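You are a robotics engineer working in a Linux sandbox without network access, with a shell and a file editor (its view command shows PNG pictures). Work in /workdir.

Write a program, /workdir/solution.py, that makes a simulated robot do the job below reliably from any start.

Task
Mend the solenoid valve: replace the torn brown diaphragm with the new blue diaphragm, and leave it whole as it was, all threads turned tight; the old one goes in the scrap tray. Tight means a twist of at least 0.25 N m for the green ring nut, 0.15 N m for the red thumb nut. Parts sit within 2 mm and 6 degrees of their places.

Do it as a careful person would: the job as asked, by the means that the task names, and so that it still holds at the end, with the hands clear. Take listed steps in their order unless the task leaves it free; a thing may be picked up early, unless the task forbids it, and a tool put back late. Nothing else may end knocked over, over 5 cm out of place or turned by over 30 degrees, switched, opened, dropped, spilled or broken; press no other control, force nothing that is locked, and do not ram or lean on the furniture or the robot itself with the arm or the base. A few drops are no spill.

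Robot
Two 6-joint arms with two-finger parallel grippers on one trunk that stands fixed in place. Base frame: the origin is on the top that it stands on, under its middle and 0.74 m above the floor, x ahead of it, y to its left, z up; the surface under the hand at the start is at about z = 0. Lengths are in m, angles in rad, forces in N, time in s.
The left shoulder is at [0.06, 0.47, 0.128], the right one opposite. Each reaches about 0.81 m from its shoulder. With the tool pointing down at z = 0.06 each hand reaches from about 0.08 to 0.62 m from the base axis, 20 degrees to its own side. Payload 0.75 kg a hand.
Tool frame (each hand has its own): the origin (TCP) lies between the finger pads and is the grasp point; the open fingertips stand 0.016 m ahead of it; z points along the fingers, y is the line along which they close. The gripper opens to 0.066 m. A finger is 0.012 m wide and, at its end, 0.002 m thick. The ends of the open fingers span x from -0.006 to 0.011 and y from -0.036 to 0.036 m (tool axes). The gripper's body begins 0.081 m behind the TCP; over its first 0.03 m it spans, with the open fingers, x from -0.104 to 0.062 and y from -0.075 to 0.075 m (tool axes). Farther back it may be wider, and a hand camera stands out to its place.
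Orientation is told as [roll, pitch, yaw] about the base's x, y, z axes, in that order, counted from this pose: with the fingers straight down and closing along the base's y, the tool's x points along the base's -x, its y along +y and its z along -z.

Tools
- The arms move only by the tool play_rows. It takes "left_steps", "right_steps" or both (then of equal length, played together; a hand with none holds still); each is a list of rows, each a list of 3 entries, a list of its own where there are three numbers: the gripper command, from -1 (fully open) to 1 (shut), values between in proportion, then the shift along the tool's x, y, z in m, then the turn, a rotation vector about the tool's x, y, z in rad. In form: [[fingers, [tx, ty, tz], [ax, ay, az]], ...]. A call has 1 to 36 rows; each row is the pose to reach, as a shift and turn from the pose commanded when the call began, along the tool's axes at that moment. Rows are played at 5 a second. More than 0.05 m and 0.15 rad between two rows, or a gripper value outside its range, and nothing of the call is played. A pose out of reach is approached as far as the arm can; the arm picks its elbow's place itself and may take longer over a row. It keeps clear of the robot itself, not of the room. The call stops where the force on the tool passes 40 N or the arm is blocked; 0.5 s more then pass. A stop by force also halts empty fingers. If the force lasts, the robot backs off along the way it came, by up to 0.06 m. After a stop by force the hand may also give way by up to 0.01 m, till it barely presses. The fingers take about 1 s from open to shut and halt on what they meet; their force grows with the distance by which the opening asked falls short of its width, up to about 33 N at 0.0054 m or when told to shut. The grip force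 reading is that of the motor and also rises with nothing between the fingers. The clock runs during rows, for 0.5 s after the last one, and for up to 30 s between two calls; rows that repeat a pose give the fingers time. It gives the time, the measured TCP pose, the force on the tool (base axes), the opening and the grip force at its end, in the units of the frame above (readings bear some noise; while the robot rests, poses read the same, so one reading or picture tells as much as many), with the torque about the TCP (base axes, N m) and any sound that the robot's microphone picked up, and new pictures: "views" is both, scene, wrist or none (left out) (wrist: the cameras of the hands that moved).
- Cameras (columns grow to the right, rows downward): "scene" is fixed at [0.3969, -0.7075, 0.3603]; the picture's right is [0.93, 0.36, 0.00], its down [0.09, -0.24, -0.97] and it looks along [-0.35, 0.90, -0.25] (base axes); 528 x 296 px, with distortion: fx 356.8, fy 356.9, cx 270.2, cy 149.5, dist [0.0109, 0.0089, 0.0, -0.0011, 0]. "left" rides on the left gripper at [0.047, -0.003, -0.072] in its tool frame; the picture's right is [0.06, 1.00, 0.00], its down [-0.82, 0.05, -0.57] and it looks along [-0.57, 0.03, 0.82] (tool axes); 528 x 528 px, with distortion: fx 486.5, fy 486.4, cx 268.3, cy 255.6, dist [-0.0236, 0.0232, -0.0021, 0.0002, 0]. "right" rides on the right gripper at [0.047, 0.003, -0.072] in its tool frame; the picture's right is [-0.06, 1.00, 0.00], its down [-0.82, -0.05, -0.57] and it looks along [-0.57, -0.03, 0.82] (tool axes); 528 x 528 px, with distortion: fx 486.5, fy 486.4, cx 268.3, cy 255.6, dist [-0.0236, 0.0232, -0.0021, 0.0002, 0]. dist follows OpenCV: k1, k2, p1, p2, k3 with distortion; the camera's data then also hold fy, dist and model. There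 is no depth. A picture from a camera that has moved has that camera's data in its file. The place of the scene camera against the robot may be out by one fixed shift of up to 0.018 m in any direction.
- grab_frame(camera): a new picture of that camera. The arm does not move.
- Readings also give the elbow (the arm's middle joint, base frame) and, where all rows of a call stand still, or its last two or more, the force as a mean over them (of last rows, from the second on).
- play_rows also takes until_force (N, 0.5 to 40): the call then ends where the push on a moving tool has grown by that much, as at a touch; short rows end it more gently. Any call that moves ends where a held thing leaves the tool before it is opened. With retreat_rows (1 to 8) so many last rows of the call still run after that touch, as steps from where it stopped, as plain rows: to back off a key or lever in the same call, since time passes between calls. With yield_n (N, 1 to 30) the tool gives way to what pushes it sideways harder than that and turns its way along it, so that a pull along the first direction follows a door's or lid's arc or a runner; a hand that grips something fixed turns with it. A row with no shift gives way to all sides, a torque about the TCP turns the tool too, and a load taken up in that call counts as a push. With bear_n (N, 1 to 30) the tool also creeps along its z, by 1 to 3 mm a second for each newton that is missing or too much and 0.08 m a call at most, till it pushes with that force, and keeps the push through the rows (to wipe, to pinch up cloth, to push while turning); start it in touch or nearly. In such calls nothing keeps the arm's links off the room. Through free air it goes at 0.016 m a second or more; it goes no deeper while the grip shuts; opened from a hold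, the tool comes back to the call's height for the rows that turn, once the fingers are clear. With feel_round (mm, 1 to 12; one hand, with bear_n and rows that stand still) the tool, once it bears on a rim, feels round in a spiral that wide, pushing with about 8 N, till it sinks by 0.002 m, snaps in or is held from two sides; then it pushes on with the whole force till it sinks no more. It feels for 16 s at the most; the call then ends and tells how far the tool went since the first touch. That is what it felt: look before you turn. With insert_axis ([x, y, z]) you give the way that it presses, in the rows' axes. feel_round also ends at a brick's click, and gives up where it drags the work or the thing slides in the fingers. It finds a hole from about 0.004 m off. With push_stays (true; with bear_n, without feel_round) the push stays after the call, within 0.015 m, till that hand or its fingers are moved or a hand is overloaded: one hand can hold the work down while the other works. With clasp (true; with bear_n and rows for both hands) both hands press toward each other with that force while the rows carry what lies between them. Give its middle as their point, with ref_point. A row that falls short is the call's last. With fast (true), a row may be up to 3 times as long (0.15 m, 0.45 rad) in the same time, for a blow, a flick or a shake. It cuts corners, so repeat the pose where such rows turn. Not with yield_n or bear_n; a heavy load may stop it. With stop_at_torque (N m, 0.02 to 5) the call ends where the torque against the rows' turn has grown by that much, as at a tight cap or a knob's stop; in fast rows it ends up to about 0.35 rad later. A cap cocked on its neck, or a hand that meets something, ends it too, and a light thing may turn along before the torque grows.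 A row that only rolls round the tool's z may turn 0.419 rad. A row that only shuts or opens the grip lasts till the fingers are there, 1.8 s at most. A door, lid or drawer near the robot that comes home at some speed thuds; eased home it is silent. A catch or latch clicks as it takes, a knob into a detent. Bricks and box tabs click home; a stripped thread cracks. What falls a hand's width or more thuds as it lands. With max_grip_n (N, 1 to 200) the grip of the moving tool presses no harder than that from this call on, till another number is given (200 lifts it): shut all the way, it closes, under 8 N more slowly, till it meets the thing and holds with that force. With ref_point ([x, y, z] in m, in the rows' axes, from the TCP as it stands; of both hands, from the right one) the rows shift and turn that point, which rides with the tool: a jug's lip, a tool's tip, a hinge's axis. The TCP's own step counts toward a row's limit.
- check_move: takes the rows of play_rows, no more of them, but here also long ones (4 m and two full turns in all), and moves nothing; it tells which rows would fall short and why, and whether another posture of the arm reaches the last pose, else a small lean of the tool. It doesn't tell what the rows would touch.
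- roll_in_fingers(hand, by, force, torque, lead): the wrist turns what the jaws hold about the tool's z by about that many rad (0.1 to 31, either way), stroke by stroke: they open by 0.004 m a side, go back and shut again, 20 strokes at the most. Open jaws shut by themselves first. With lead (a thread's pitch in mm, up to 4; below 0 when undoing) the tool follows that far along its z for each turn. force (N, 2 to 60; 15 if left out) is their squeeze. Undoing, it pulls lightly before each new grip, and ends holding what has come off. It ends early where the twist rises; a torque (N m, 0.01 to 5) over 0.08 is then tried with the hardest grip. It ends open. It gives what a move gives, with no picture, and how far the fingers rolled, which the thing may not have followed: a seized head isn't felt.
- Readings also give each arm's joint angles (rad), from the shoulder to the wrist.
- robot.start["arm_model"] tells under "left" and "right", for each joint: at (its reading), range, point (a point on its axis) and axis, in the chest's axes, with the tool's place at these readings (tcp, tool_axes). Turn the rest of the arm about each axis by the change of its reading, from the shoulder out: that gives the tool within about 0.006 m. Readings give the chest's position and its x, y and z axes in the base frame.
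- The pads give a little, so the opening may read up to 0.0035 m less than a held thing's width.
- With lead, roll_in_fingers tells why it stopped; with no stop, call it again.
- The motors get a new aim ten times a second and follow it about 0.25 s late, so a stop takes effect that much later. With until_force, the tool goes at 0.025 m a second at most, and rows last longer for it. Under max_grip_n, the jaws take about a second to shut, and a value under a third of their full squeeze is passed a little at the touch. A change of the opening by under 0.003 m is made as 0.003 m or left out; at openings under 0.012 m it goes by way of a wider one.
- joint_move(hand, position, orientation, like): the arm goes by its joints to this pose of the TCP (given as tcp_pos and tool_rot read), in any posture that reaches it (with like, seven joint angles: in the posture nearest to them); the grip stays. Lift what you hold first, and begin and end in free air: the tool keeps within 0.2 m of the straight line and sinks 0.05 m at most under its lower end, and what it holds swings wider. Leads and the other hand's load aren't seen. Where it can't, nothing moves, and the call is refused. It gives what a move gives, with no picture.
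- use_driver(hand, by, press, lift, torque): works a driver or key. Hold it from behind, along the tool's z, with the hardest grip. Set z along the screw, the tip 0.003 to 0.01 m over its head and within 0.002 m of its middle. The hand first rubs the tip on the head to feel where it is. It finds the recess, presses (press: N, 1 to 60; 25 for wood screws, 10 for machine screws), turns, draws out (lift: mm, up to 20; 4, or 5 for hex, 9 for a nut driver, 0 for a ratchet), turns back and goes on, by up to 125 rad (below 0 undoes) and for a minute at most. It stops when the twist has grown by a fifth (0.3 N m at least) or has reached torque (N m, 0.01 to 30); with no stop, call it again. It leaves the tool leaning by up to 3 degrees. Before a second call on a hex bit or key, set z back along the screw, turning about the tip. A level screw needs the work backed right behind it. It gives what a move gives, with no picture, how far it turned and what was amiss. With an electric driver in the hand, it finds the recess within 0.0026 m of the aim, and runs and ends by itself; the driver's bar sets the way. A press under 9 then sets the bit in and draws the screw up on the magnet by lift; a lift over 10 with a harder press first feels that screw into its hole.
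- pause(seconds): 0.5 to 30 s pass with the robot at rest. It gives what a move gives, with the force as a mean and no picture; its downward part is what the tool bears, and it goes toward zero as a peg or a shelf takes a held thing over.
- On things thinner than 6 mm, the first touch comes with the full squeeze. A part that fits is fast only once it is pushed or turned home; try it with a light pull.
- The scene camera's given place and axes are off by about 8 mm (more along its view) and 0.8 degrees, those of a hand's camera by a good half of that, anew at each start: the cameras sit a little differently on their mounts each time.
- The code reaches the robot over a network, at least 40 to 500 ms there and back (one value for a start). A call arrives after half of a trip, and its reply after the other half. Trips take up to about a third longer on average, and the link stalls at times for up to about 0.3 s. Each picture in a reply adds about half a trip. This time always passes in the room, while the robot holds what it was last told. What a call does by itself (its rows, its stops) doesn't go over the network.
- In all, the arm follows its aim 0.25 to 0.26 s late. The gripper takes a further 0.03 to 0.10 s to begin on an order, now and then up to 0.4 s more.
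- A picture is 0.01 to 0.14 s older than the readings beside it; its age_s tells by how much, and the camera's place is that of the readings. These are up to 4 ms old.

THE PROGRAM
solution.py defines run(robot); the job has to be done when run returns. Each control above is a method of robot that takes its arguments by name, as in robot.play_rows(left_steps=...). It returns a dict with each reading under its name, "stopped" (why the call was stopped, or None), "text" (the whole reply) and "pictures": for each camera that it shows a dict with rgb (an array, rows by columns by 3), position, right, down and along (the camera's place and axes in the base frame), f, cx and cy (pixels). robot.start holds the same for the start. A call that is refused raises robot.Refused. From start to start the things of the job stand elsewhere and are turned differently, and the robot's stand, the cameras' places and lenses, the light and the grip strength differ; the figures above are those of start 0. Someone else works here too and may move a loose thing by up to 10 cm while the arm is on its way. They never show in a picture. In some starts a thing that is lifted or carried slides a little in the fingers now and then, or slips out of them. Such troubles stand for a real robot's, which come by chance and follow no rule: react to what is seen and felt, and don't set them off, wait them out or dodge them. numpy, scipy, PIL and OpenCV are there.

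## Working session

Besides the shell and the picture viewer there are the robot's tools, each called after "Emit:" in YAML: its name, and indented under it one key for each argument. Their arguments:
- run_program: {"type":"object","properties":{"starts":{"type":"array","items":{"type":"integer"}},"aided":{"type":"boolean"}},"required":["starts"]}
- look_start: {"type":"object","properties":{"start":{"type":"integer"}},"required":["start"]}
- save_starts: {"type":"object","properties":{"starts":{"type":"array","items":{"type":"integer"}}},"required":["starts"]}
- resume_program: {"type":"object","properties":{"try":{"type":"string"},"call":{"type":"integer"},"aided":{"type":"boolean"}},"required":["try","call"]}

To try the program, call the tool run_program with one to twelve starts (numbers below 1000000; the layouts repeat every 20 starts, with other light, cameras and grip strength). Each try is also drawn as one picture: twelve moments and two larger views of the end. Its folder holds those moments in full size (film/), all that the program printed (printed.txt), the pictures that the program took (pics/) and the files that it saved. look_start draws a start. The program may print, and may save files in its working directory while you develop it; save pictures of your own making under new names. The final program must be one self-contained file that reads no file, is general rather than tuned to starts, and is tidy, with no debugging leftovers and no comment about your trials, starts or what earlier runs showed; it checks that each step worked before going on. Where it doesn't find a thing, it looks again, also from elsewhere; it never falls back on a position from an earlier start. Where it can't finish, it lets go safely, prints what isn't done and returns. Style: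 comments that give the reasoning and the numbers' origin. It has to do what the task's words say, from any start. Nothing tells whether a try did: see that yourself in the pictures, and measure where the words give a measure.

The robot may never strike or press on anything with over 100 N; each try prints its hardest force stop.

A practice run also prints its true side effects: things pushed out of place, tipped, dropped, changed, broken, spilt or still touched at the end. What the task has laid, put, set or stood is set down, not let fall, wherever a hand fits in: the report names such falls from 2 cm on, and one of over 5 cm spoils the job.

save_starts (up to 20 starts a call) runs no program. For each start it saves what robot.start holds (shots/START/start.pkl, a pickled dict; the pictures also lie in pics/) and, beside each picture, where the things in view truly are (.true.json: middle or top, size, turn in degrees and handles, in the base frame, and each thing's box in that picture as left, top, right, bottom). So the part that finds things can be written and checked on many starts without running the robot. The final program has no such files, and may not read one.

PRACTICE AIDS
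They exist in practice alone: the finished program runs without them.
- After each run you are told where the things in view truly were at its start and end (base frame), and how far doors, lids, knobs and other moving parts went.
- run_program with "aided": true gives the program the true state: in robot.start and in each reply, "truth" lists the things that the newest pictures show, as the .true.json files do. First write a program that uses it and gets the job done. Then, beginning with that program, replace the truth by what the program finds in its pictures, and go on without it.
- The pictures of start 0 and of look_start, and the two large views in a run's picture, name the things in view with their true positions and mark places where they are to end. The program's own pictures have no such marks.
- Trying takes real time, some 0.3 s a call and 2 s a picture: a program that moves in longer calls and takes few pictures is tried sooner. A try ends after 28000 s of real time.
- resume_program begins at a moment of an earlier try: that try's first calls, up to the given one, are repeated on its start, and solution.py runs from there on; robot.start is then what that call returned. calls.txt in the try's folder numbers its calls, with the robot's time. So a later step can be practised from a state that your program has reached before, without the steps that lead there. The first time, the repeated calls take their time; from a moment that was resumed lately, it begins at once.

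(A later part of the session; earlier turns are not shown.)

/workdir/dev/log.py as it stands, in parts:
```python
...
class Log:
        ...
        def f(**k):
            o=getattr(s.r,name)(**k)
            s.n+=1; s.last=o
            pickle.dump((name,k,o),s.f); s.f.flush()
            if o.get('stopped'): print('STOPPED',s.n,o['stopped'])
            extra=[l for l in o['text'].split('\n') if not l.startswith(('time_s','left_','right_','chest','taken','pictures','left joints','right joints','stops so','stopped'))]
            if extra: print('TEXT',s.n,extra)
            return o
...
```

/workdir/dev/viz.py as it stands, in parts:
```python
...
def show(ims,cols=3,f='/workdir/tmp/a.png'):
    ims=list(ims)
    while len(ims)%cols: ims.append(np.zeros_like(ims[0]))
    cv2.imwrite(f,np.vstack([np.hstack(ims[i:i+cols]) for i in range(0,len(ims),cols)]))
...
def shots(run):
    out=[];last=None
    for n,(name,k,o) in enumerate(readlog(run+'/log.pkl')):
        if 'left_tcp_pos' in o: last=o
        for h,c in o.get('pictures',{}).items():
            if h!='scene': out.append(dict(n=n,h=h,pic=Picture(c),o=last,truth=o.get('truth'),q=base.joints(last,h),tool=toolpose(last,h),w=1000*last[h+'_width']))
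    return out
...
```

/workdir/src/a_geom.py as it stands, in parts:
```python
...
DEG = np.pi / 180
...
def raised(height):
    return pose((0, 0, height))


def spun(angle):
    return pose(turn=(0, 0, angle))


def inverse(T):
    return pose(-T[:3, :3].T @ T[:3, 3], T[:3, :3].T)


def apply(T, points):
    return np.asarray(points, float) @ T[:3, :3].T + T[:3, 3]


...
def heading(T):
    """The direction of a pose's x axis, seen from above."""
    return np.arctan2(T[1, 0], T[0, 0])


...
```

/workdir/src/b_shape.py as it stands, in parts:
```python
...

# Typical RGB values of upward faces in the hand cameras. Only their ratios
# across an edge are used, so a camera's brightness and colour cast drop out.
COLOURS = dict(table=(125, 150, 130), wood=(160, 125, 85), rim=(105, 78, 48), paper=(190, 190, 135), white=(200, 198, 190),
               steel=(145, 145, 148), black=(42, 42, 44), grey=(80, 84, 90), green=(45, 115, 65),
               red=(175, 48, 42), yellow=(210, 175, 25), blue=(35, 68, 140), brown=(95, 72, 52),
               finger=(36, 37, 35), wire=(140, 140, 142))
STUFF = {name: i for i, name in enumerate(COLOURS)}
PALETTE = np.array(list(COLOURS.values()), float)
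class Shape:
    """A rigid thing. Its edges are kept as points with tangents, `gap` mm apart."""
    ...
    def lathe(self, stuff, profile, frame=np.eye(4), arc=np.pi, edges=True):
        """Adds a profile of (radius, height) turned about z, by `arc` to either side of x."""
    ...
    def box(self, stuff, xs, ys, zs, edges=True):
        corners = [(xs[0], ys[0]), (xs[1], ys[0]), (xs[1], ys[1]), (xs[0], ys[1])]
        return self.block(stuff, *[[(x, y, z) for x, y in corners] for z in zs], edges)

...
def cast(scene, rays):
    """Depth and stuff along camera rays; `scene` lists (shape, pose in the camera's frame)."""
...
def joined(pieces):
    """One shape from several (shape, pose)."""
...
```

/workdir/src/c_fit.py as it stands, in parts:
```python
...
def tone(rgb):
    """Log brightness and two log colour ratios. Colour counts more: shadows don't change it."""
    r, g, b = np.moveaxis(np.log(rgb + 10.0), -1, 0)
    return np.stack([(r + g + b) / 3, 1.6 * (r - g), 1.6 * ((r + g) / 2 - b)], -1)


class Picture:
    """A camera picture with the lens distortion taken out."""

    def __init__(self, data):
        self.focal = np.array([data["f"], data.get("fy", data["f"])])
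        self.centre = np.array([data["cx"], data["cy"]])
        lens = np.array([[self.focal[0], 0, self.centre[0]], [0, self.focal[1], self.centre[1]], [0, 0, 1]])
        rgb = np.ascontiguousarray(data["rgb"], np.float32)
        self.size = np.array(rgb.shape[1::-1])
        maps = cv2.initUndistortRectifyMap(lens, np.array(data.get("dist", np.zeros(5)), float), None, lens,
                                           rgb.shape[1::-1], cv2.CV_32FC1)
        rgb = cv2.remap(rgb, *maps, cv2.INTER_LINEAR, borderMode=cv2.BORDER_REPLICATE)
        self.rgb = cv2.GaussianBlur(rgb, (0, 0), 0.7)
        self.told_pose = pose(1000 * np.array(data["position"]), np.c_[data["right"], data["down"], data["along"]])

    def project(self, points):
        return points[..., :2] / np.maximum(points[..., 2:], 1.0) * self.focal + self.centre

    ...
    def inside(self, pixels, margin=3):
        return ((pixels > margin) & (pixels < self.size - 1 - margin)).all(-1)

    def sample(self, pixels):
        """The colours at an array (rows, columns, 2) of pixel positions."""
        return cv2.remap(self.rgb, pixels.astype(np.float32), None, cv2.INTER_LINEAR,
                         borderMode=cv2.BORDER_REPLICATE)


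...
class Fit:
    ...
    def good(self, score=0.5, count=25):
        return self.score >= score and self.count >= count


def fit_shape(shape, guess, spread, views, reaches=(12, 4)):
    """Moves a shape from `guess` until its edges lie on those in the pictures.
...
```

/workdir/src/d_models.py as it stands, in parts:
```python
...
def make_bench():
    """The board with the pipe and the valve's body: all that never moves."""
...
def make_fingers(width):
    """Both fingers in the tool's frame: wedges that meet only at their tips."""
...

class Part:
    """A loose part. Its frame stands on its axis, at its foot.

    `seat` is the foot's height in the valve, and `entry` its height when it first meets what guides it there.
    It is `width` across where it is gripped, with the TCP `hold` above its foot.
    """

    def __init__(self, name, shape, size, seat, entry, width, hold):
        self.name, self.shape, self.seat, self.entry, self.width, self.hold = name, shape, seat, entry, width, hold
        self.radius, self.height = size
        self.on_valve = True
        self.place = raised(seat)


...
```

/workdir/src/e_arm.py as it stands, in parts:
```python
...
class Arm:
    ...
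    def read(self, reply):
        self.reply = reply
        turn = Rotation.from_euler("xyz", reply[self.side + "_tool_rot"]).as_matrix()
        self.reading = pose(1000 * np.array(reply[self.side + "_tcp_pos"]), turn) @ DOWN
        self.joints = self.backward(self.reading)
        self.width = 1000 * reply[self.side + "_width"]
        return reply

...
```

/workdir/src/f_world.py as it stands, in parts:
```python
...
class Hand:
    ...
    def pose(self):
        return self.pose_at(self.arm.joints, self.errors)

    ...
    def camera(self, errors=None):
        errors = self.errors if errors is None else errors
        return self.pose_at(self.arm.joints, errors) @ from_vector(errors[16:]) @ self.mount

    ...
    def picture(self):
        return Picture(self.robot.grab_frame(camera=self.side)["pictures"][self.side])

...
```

View /workdir/tmp/a.png

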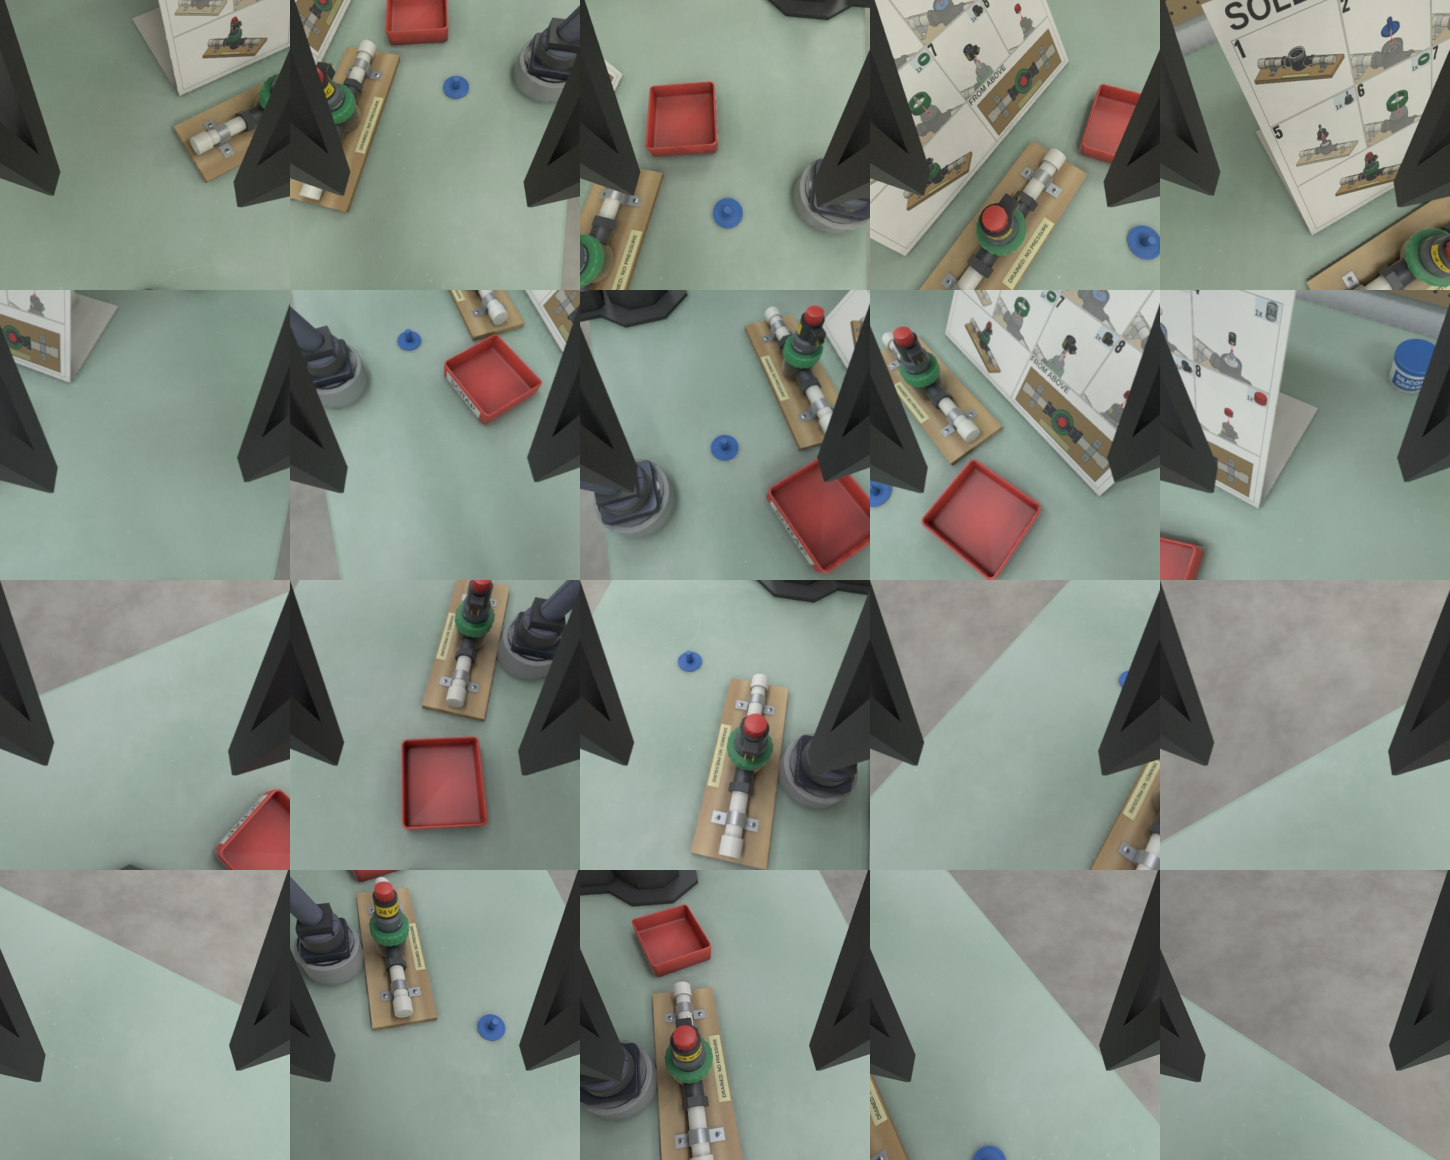

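```bash
cd /workdir && cat > dev/sv2.py <<'E'
from viz import *
np.set_printoptions(precision=2,suppress=True,linewidth=200)
T0=tone(PALETTE[0]); print(T0)
ims=[]
for s in range(10):
    S=shots('/workdir/runs/031_start%d'%s); out=[]
    for x in S[2:]:
        t=tone(cv2.GaussianBlur(x['pic'].rgb,(0,0),1.2)); f=t[::4,::4].reshape(-1,3); f=f[f[:,0]>4.3]; c=T0
        for w in (0.2,0.12,0.08): c=np.median(f[np.linalg.norm((f-c)[:,1:],axis=1)<w],0)
        out.append(c-T0)
        if s in(3,7) :
            d=np.linalg.norm((t-c)[...,1:],axis=2); ims.append(cv2.resize(cv2.applyColorMap(np.clip(d/0.3*255,0,255).astype(np.uint8),cv2.COLORMAP_JET)[::-1,::-1],None,fx=.45,fy=.45))
    out=np.array(out); print(s,out[:5].mean(0),out[:5].std(0),out[5:].mean(0),out[5:].std(0))
show(ims,5)
print(dict(zip(COLOURS,tone(PALETTE).round(2).tolist())))
E
cd dev && python3 sv2.py
```

```text
[ 4.97 -0.27  0.08]
0 [0.04 0.1  0.03] [0.05 0.01 0.  ] [nan nan nan] [nan nan nan]
1 [-0.03  0.09 -0.  ] [0.06 0.01 0.01] [ 0.05  0.04 -0.07] [0.08 0.   0.01]
2 [0.11 0.15 0.15] [0.07 0.01 0.01] [-0.02  0.14  0.11] [0.07 0.01 0.01]
3 [-0.1  -0.02 -0.12] [0.06 0.   0.01] [0.04 0.16 0.06] [0.05 0.01 0.01]
4 [ 0.09  0.01 -0.13] [0.05 0.01 0.  ] [ 0.08  0.   -0.14] [0.05 0.   0.01]
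5 [-0.11  0.05  0.05] [0.09 0.01 0.01] [-0.07  0.01 -0.06] [0.02 0.   0.01]
6 [ 0.04  0.06 -0.06] [0.05 0.   0.  ] [ 0.02  0.06 -0.06] [0.05 0.   0.  ]
7 [-0.19  0.05 -0.05] [0.03 0.01 0.01] [ 0.05  0.07 -0.06] [0.08 0.01 0.01]
8 [-0.04  0.04  0.03] [0.08 0.01 0.01] [-0.11  0.13  0.07] [0.05 0.   0.01]
9 [0.17 0.14 0.04] [0.03 0.01 0.  ] [0.19 0.12 0.02] [0.04 0.01 0.  ]
{'table': [4.97, -0.27, 0.08], 'wood': [4.86, 0.37, 0.75], 'rim': [4.43, 0.43, 0.88], 'paper': [5.19, 0.0, 0.51], 'white': [5.33, 0.02, 0.07], 'steel': [5.05, 0.0, -0.03], 'black': [3.96, 0.0, -0.06], 'grey': [4.55, -0.07, -0.13], 'green': [4.38, -1.31, 0.16], 'red': [4.41, 1.86, 1.1], 'yellow': [4.72, 0.28, 2.8], 'blue': [4.39, -0.88, -1.49], 'brown': [4.4, 0.4, 0.65], 'finger': [3.83, -0.03, 0.05], 'wire': [5.02, 0.0, -0.02]}
numpy/_core/fromnumeric.py:3860: RuntimeWarning: Mean of empty slice.
  return _methods._mean(a, axis=axis, dtype=dtype,
numpy/_core/_methods.py:136: RuntimeWarning: invalid value encountered in divide
  ret = um.true_divide(
```

View /workdir/tmp/a.png

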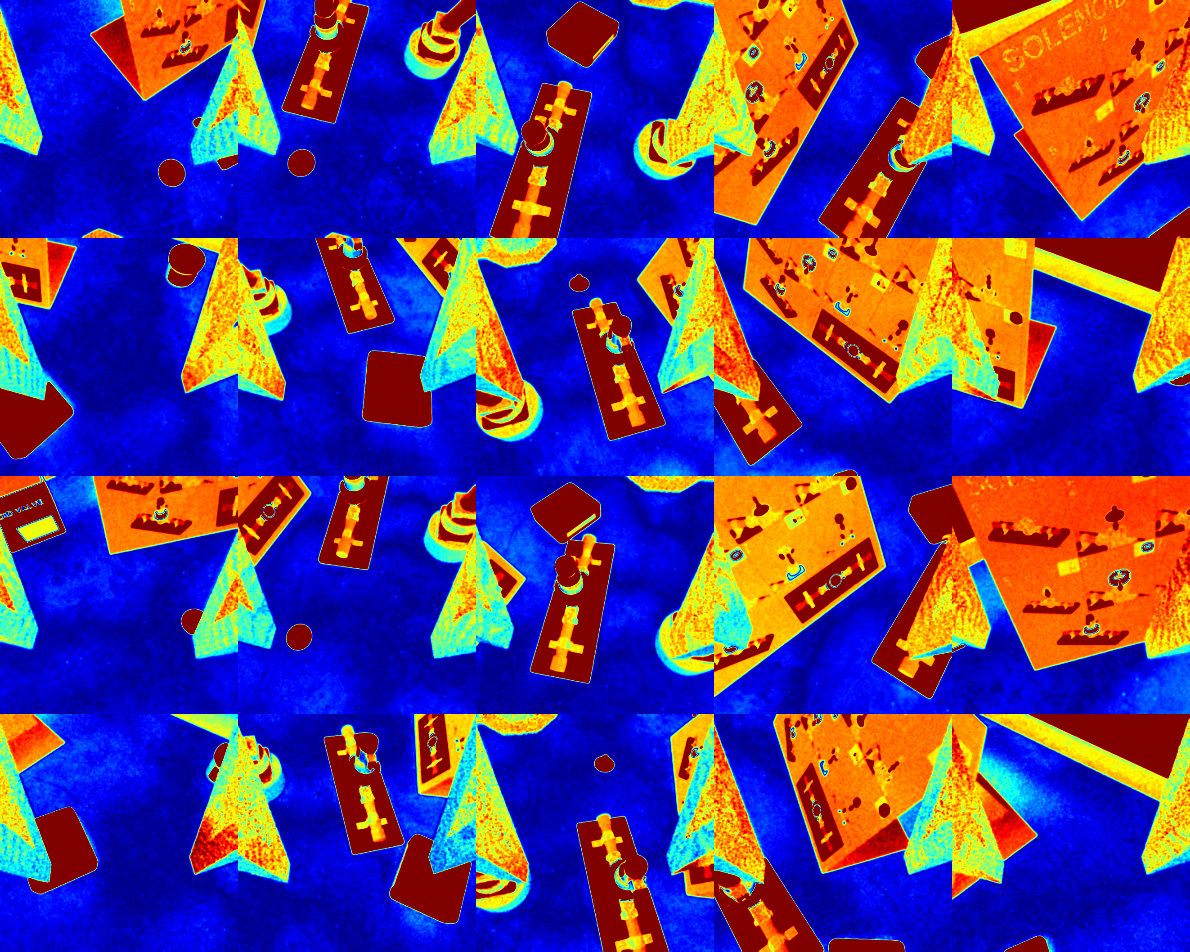

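```bash
cd /workdir && cp -r src tmp/src_v1 && python3 - <<'E'
import re
def sub(f,a,b):
    s=open(f).read(); assert a in s,(f,a); open(f,'w').write(s.replace(a,b))
sub('src/b_shape.py','''# Typical RGB values of upward faces in the hand cameras. Only their ratios
# across an edge are used, so a camera's brightness and colour cast drop out.
COLOURS = dict(table=(125, 150, 130), wood=(160, 125, 85), rim=(105, 78, 48), paper=(190, 190, 135), white=(200, 198, 190),
               steel=(145, 145, 148), black=(42, 42, 44), grey=(80, 84, 90), green=(45, 115, 65),
               red=(175, 48, 42), yellow=(210, 175, 25), blue=(35, 68, 140), brown=(95, 72, 52),
               finger=(36, 37, 35), wire=(140, 140, 142))''','''# Typical RGB values in a hand camera whose colour cast has been taken out.
COLOURS = dict(table=(132, 150, 134), wood=(160, 125, 85), rim=(105, 78, 48), paper=(190, 190, 135),
               white=(200, 198, 190), steel=(145, 145, 148), black=(42, 42, 44), grey=(80, 84, 90),
               green=(45, 115, 65), red=(175, 48, 42), yellow=(210, 175, 25), blue=(35, 68, 140),
               brown=(95, 72, 52), finger=(36, 37, 35), wire=(140, 140, 142))''')
sub('src/c_fit.py','''    """A camera picture with the lens distortion taken out."""

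    def __init__(self, data):''','''    """A camera picture with the lens distortion taken out, and its colours scaled by `gains`."""

    def __init__(self, data, gains=1.0):''')
sub('src/c_fit.py','np.ascontiguousarray(data["rgb"], np.float32)','np.ascontiguousarray(np.asarray(data["rgb"]) * gains, np.float32)')
s=open('src/d_models.py').read()
s=s[:s.index('class Part:')]+'''class Thing:
    """Something to look for. Its frame stands on its axis, at its foot.

    It is told by the `colour` that lies about the height `heart`. `tilts` are those at which it can rest.
    `place` is its pose in the valve's frame, or None while it is in a hand or not found.
    """

    def __init__(self, name, shape, colour, heart, tilts=(0,)):
        self.name, self.shape, self.colour, self.heart, self.tilts = name, shape, STUFF[colour], heart, tilts
        self.radius, self.height = np.hypot(*shape.points.T[:2]).max(), shape.points[:, 2].max()
        self.place = None


class Part(Thing):
    """A part of the valve. Its foot sits at the height `seat`, and first meets what guides it there at `entry`.

    It is gripped with the TCP `hold` above its foot, and the opening then reads `width`.
    """

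    def __init__(self, *looks, seat, entry, width, hold):
        super().__init__(*looks)
        self.seat, self.entry, self.width, self.hold = seat, entry, width, hold


def make_ring():
    shape = Shape().lathe("green", [(26, 0), (29.6, 0), (29.6, 16), (28.1, 17.5), (20.1, 17.5), (20.1, 14)])
    return Part("green ring nut", shape, "green", 12, seat=56, entry=65, width=59.5, hold=19)


def make_head():
    """Bonnet, coil and thumb nut, which stay screwed together."""
    shape = Shape().lathe("grey", [(22, 0), (22, 3), (26, 3), (26, 9), (20, 9), (20, 31.5), (16.7, 36), (0, 36)])
    shape.lathe("black", [(16.43, 36), (16.43, 62.5), (5, 62.5)]).box("black", (12, 28.6), (-8.7, 8.7), (40.7, 58.5))
    shape.lathe("yellow", [(16.6, 40.7), (16.6, 56.9)], spun(np.pi), arc=1.75)
    shape.lathe("red", [(12.27, 62.5), (12.27, 71.5), (11.7, 74.7), (0, 75.5)])
    return Part("valve head", shape, "red", 71, (0, 103 * DEG), seat=61, entry=69, width=30.5, hold=58)


def make_spring():
    shape = Shape(0.6).lathe("wire", [(7, 0.3), (8.8, 0.3), (9, 19), (7, 19), (7, 0.3)])
    return Part("spring", shape, "wire", 9.5, (0, 90 * DEG), seat=73.5, entry=84, width=16.3, hold=19)


def make_plate():
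    # Its shaded rim is as dark as the table, so the disc is drawn without one.
    shape = Shape(0.6).lathe("white", [(17, 2.2), (10.7, 2.2), (10.7, 12.4), (6.65, 12.4)])
    shape.lathe("grey", [(6.65, 12.4), (6.65, 0), (0, 0)], edges=False)
    return Part("white backing plate", shape, "white", 5, (0, 122 * DEG, 180 * DEG),
                seat=61, entry=84, width=19.2, hold=20.5)


def make_diaphragm(name, colour):
    shape = Shape(0.7).lathe(colour, [(0, 0), (22.1, 0), (22.1, 2.7), (6, 2.7), (6, 23.3), (4.5, 25.6), (0, 25.6)])
    return Part(name, shape, colour, 3, (0, 128 * DEG), seat=58, entry=64, width=9, hold=22)


def make_tray():
    shape = Shape(2.0).box("red", (-60, 60), (-55, 55), (0, 4))
    for side in (-1, 1):
        shape.box("red", (side * 57, side * 60), (-55, 55), (4, 35)).box("red", (-60, 60), (side * 52, side * 55), (4, 35))
    return Thing("scrap tray", shape, "red", 18)


'''
open('src/d_models.py','w').write(s)
E
cat > src/c_search.py <<'E'
# ----------------------------------------------------------------------------
# Finding a thing anywhere in a picture
# ----------------------------------------------------------------------------

def likeness(tones, stuff):
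    """How well tones suit a stuff, from 0 to 1. Shade changes the brightness much, and strong colours a little."""
    ideal = tone(PALETTE[stuff])
    leeway = 0.08 + 0.3 * np.linalg.norm(ideal[..., 1:], axis=-1) * (stuff != STUFF["table"])
    off = tones - ideal
    return np.exp(-0.5 * ((off[..., 0] / 0.5) ** 2 + (off[..., 1] ** 2 + off[..., 2] ** 2) / leeway ** 2))


class Canvas:
    """Every third pixel of a view, with the depth and the stuff that the known things would show there."""

    def __init__(self, view):
        self.view = view
        picture, self.camera, others = view
        self.tones = tone(cv2.blur(picture.rgb, (3, 3))[1::3, 1::3])
        self.rays = picture.rays(np.stack(np.meshgrid(*(np.arange(1, n, 3) for n in picture.size)), -1))
        found = cast([(shape, inverse(self.camera) @ T) for shape, T in others], self.rays.reshape(-1, 3))
        self.depth, self.stuff = (values.reshape(self.rays.shape[:2]) for values in found)
        self.explained = likeness(self.tones, self.stuff)

    def ground(self, rays, height=0.0):
        """Where rays meet a level plane."""
        rays = rays @ self.camera[:3, :3].T
        return self.camera[:3, 3] + rays * (height - self.camera[2, 3]) / np.minimum(rays[..., 2:], -0.01)

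    def gain(self, shape, T):
        """For each pixel that a shape would cover: how much better the picture is explained with it."""
        T = inverse(self.camera) @ T
        points = apply(T, shape.points)
        points = points / np.maximum(points[:, 2:], 1.0)
        near = ((self.rays >= points.min(0)) & (self.rays <= points.max(0))).all(-1)
        depth, stuff = cast([(shape, T)], self.rays[near])
        return (likeness(self.tones[near], stuff) - self.explained[near])[depth < self.depth[near]]

    def patches(self, stuff):
        """The middle rays of the six largest unexplained patches of a colour."""
        mask = (likeness(self.tones, stuff) > self.explained + 0.3) & (self.stuff != STUFF["finger"])
        mask = cv2.blur(mask.astype(np.float32), (3, 3)) > 0.5
        labels = cv2.connectedComponents(mask.astype(np.uint8))[1]
        sizes = np.bincount(labels[mask])
        return [self.rays[labels == i].mean(0) for i in np.argsort(-sizes)[:6] if sizes[i] >= 10]

    def search(self, thing, floor, tilts):
        """The best fit of a thing at rest, or None. `floor(point)` is the height it would lie on, if it can."""
        guesses = []
        for ray in self.patches(thing.colour):
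            level = floor(self.ground(ray, thing.heart))
            for tilt in tilts if level is not None else ():
                for yaw in np.arange(0, 360, 15) * DEG:
                    turned = spun(yaw) @ pose(turn=(0, tilt, 0)) @ raised(-thing.heart)
                    T = pose(self.ground(ray, level - apply(turned, thing.shape.points)[:, 2].min())) @ turned
                    gain = self.gain(thing.shape, T)
                    if len(gain) >= 10 and gain.mean() > 0.15:
                        guesses.append((gain.sum() * gain.mean(), tilt, T))
        best, merit = None, 0.0
        for tilt in tilts:
            for _, _, T in sorted((guess for guess in guesses if guess[1] == tilt), key=lambda guess: -guess[0])[:3]:
                fit = fit_shape(thing.shape, T, level_spread(T, 3 + thing.radius / 15, 4, 0.03, 0.12), [self.view],
                                (30, 12, 4))
                gain = self.gain(thing.shape, fit.pose)
                if fit.good(0.5, 15) and len(gain) and gain.mean() > 0.25 and fit.score * gain.sum() > merit:
                    best, merit = fit, fit.score * gain.sum()
                    best.gain = gain.mean()
        return best


def level_spread(T, across, up, tilt, yaw):
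    """The covariance, in a pose's own frame, of errors that are given in the base frame."""
    turn = np.kron(np.eye(2), T[:3, :3])
    return turn.T @ np.diag(np.square([across, across, up, tilt, tilt, yaw])) @ turn


E
cat > dev/sv3.py <<'E'
from viz import *
import time
np.set_printoptions(precision=2,suppress=True,linewidth=200)
ring,head=make_ring(),make_head()
valve=Thing('valve',joined([(make_bench(),np.eye(4)),(ring.shape,raised(56)),(head.shape,raised(61))]),'green',68)
things=[valve,make_tray(),make_diaphragm('new','blue')]
ims=[];col={}
for s in map(int,sys.argv[1:]):
    S=shots('/workdir/runs/031_start%d'%s); t0=time.time()
    out={t.name:[] for t in things}
    for h in ('left','right'):
        X=[x for x in S[2:] if x['h']==h]; V=[(x['pic'],x['pic'].told_pose,[(make_fingers(66),x['tool'])]) for x in X]
        g=np.stack(np.meshgrid(np.arange(60,300,10),np.arange(-400,400,10),0),-1)[:,:,0]
        c=[]
        for p,cam,_ in V:
            px=p.project(apply(inverse(cam),g)); c.append(p.sample(px)[p.inside(px)])
        c=np.vstack(c); c=c[np.argsort(np.linalg.norm((tone(c)-np.median(tone(c),0)),axis=1))[:len(c)//3]]; gains=PALETTE[0]/c.mean(0)
        for v in V:
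            v[0].rgb*=gains; C=Canvas(v)
            for t in things:
                f=C.search(t,lambda p:0.0,(0,))
                if f:
                    out[t.name].append('%s(%d %d %d y%d %.2f %d g%.2f)'%(h[0],*f.pose[:3,3],heading(f.pose)/DEG,f.score,f.count,f.gain))
                    d,st=cast([(t.shape,inverse(v[1])@f.pose)],C.rays.reshape(-1,3)); ok=d<C.depth.ravel()
                    for k in set(st[ok]): col.setdefault((t.name,list(COLOURS)[k]),[]).append(np.median(v[0].rgb[1::3,1::3].reshape(-1,3)[ok&(st==k)],0))
    print(s,'%.0fs'%(time.time()-t0))
    for k,o in out.items(): print('  ',k,*o)
for k,c in col.items(): print(k,np.median(c,0).round(),tone(np.array(c)).std(0))
E
cd dev && python3 sv3.py 0 3 5 6 9
```

```text
0 11s
   valve l(136 4 -5 y89 0.81 553 g0.60) l(139 5 -4 y89 0.79 685 g0.62) l(138 1 -2 y89 0.89 211 g0.68) r(137 6 -10 y90 0.78 571 g0.58) r(139 7 -12 y90 0.78 718 g0.62)
   scrap tray l(102 253 1 y73 0.93 75 g0.68) l(101 264 -12 y73 0.97 204 g0.47) r(97 274 -16 y-104 0.91 132 g0.62)
   new l(120 -223 -1 y15 1.00 54 g0.70) r(131 -222 -1 y0 1.00 49 g0.78) r(120 -226 -6 y0 1.00 69 g0.67)
3 18s
   valve l(214 28 14 y-90 0.92 524 g0.71) l(212 26 6 y-90 0.94 667 g0.73) l(220 39 -3 y-90 0.66 592 g0.61) r(174 50 -13 y-86 0.93 376 g0.68) r(189 51 -10 y-86 0.93 564 g0.68)
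   scrap tray l(219 -282 -6 y61 0.86 134 g0.74) r(183 -230 0 y70 0.72 112 g0.51) r(193 -227 -17 y-109 0.91 186 g0.64)
   new l(207 284 -1 y0 1.00 74 g0.77) l(203 254 5 y0 1.00 67 g0.86) r(158 266 -2 y0 1.00 50 g0.69)
5 20s
   valve l(293 128 8 y-89 0.90 271 g0.72) l(280 138 -9 y-90 0.89 329 g0.70) l(286 134 -2 y-90 0.96 691 g0.72) l(293 133 4 y-90 0.55 381 g0.58) r(301 154 3 y-85 0.87 516 g0.66) r(292 137 -7 y-85 0.93 571 g0.66)
   scrap tray l(220 -101 -2 y-73 0.92 86 g0.76) l(220 -96 -3 y-75 0.93 162 g0.74) l(224 -105 2 y105 0.98 96 g0.64) r(257 -72 -12 y-68 0.84 148 g0.78) r(267 -83 -5 y-71 0.90 145 g0.72) r(250 -100 -2 y-70 0.95 207 g0.51)
   new l(116 37 2 y0 1.00 54 g0.76) l(119 39 0 y0 1.00 75 g0.76) l(125 35 6 y29 0.98 62 g0.71) r(134 40 -1 y15 1.00 54 g0.70) r(149 42 0 y0 1.00 63 g0.75) r(142 20 2 y0 1.00 22 g0.71)
6 9s
   valve l(103 -12 2 y89 0.91 546 g0.59) l(103 -13 -1 y89 0.92 747 g0.68) r(93 -17 -4 y87 0.93 618 g0.64) r(88 -17 0 y88 0.95 687 g0.65)
   scrap tray l(96 238 -4 y-74 0.96 207 g0.48) r(89 241 -16 y-77 0.92 144 g0.69)
   new l(233 -182 1 y0 1.00 55 g0.65) r(217 -189 -2 y0 1.00 66 g0.69)
9 9s
   valve l(159 108 -4 y91 0.74 627 g0.60) l(155 108 0 y91 0.80 553 g0.60) r(160 87 -5 y90 0.75 307 g0.60) r(161 88 -1 y90 0.74 652 g0.59)
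   scrap tray l(20 255 -4 y92 0.96 204 g0.63) r(23 242 -14 y-86 0.88 136 g0.65)
   new l(123 -136 -2 y0 1.00 49 g0.68) l(120 -143 -2 y0 1.00 53 g0.70) r(122 -167 0 y0 1.00 65 g0.68)
('scrap tray', 'red') [134.  47.  44.] [0.12 0.17 0.11]
('valve', 'wood') [138. 115.  83.] [0.07 0.03 0.04]
('valve', 'rim') [92. 82. 59.] [0.17 0.04 0.06]
('valve', 'paper') [176. 172. 127.] [0.06 0.02 0.03]
('valve', 'white') [170. 167. 157.] [0.07 0.01 0.01]
('valve', 'steel') [113. 112. 110.] [0.1  0.02 0.02]
('valve', 'black') [45. 44. 40.] [0.14 0.04 0.07]
('valve', 'grey') [45. 51. 49.] [0.16 0.08 0.04]
('valve', 'green') [42. 84. 53.] [0.09 0.13 0.03]
('valve', 'red') [160.  49.  44.] [0.21 0.37 0.19]
('valve', 'yellow') [112.  96.  44.] [0.16 0.12 0.69]
('new', 'blue') [ 47.  78. 138.] [0.05 0.03 0.04]
```

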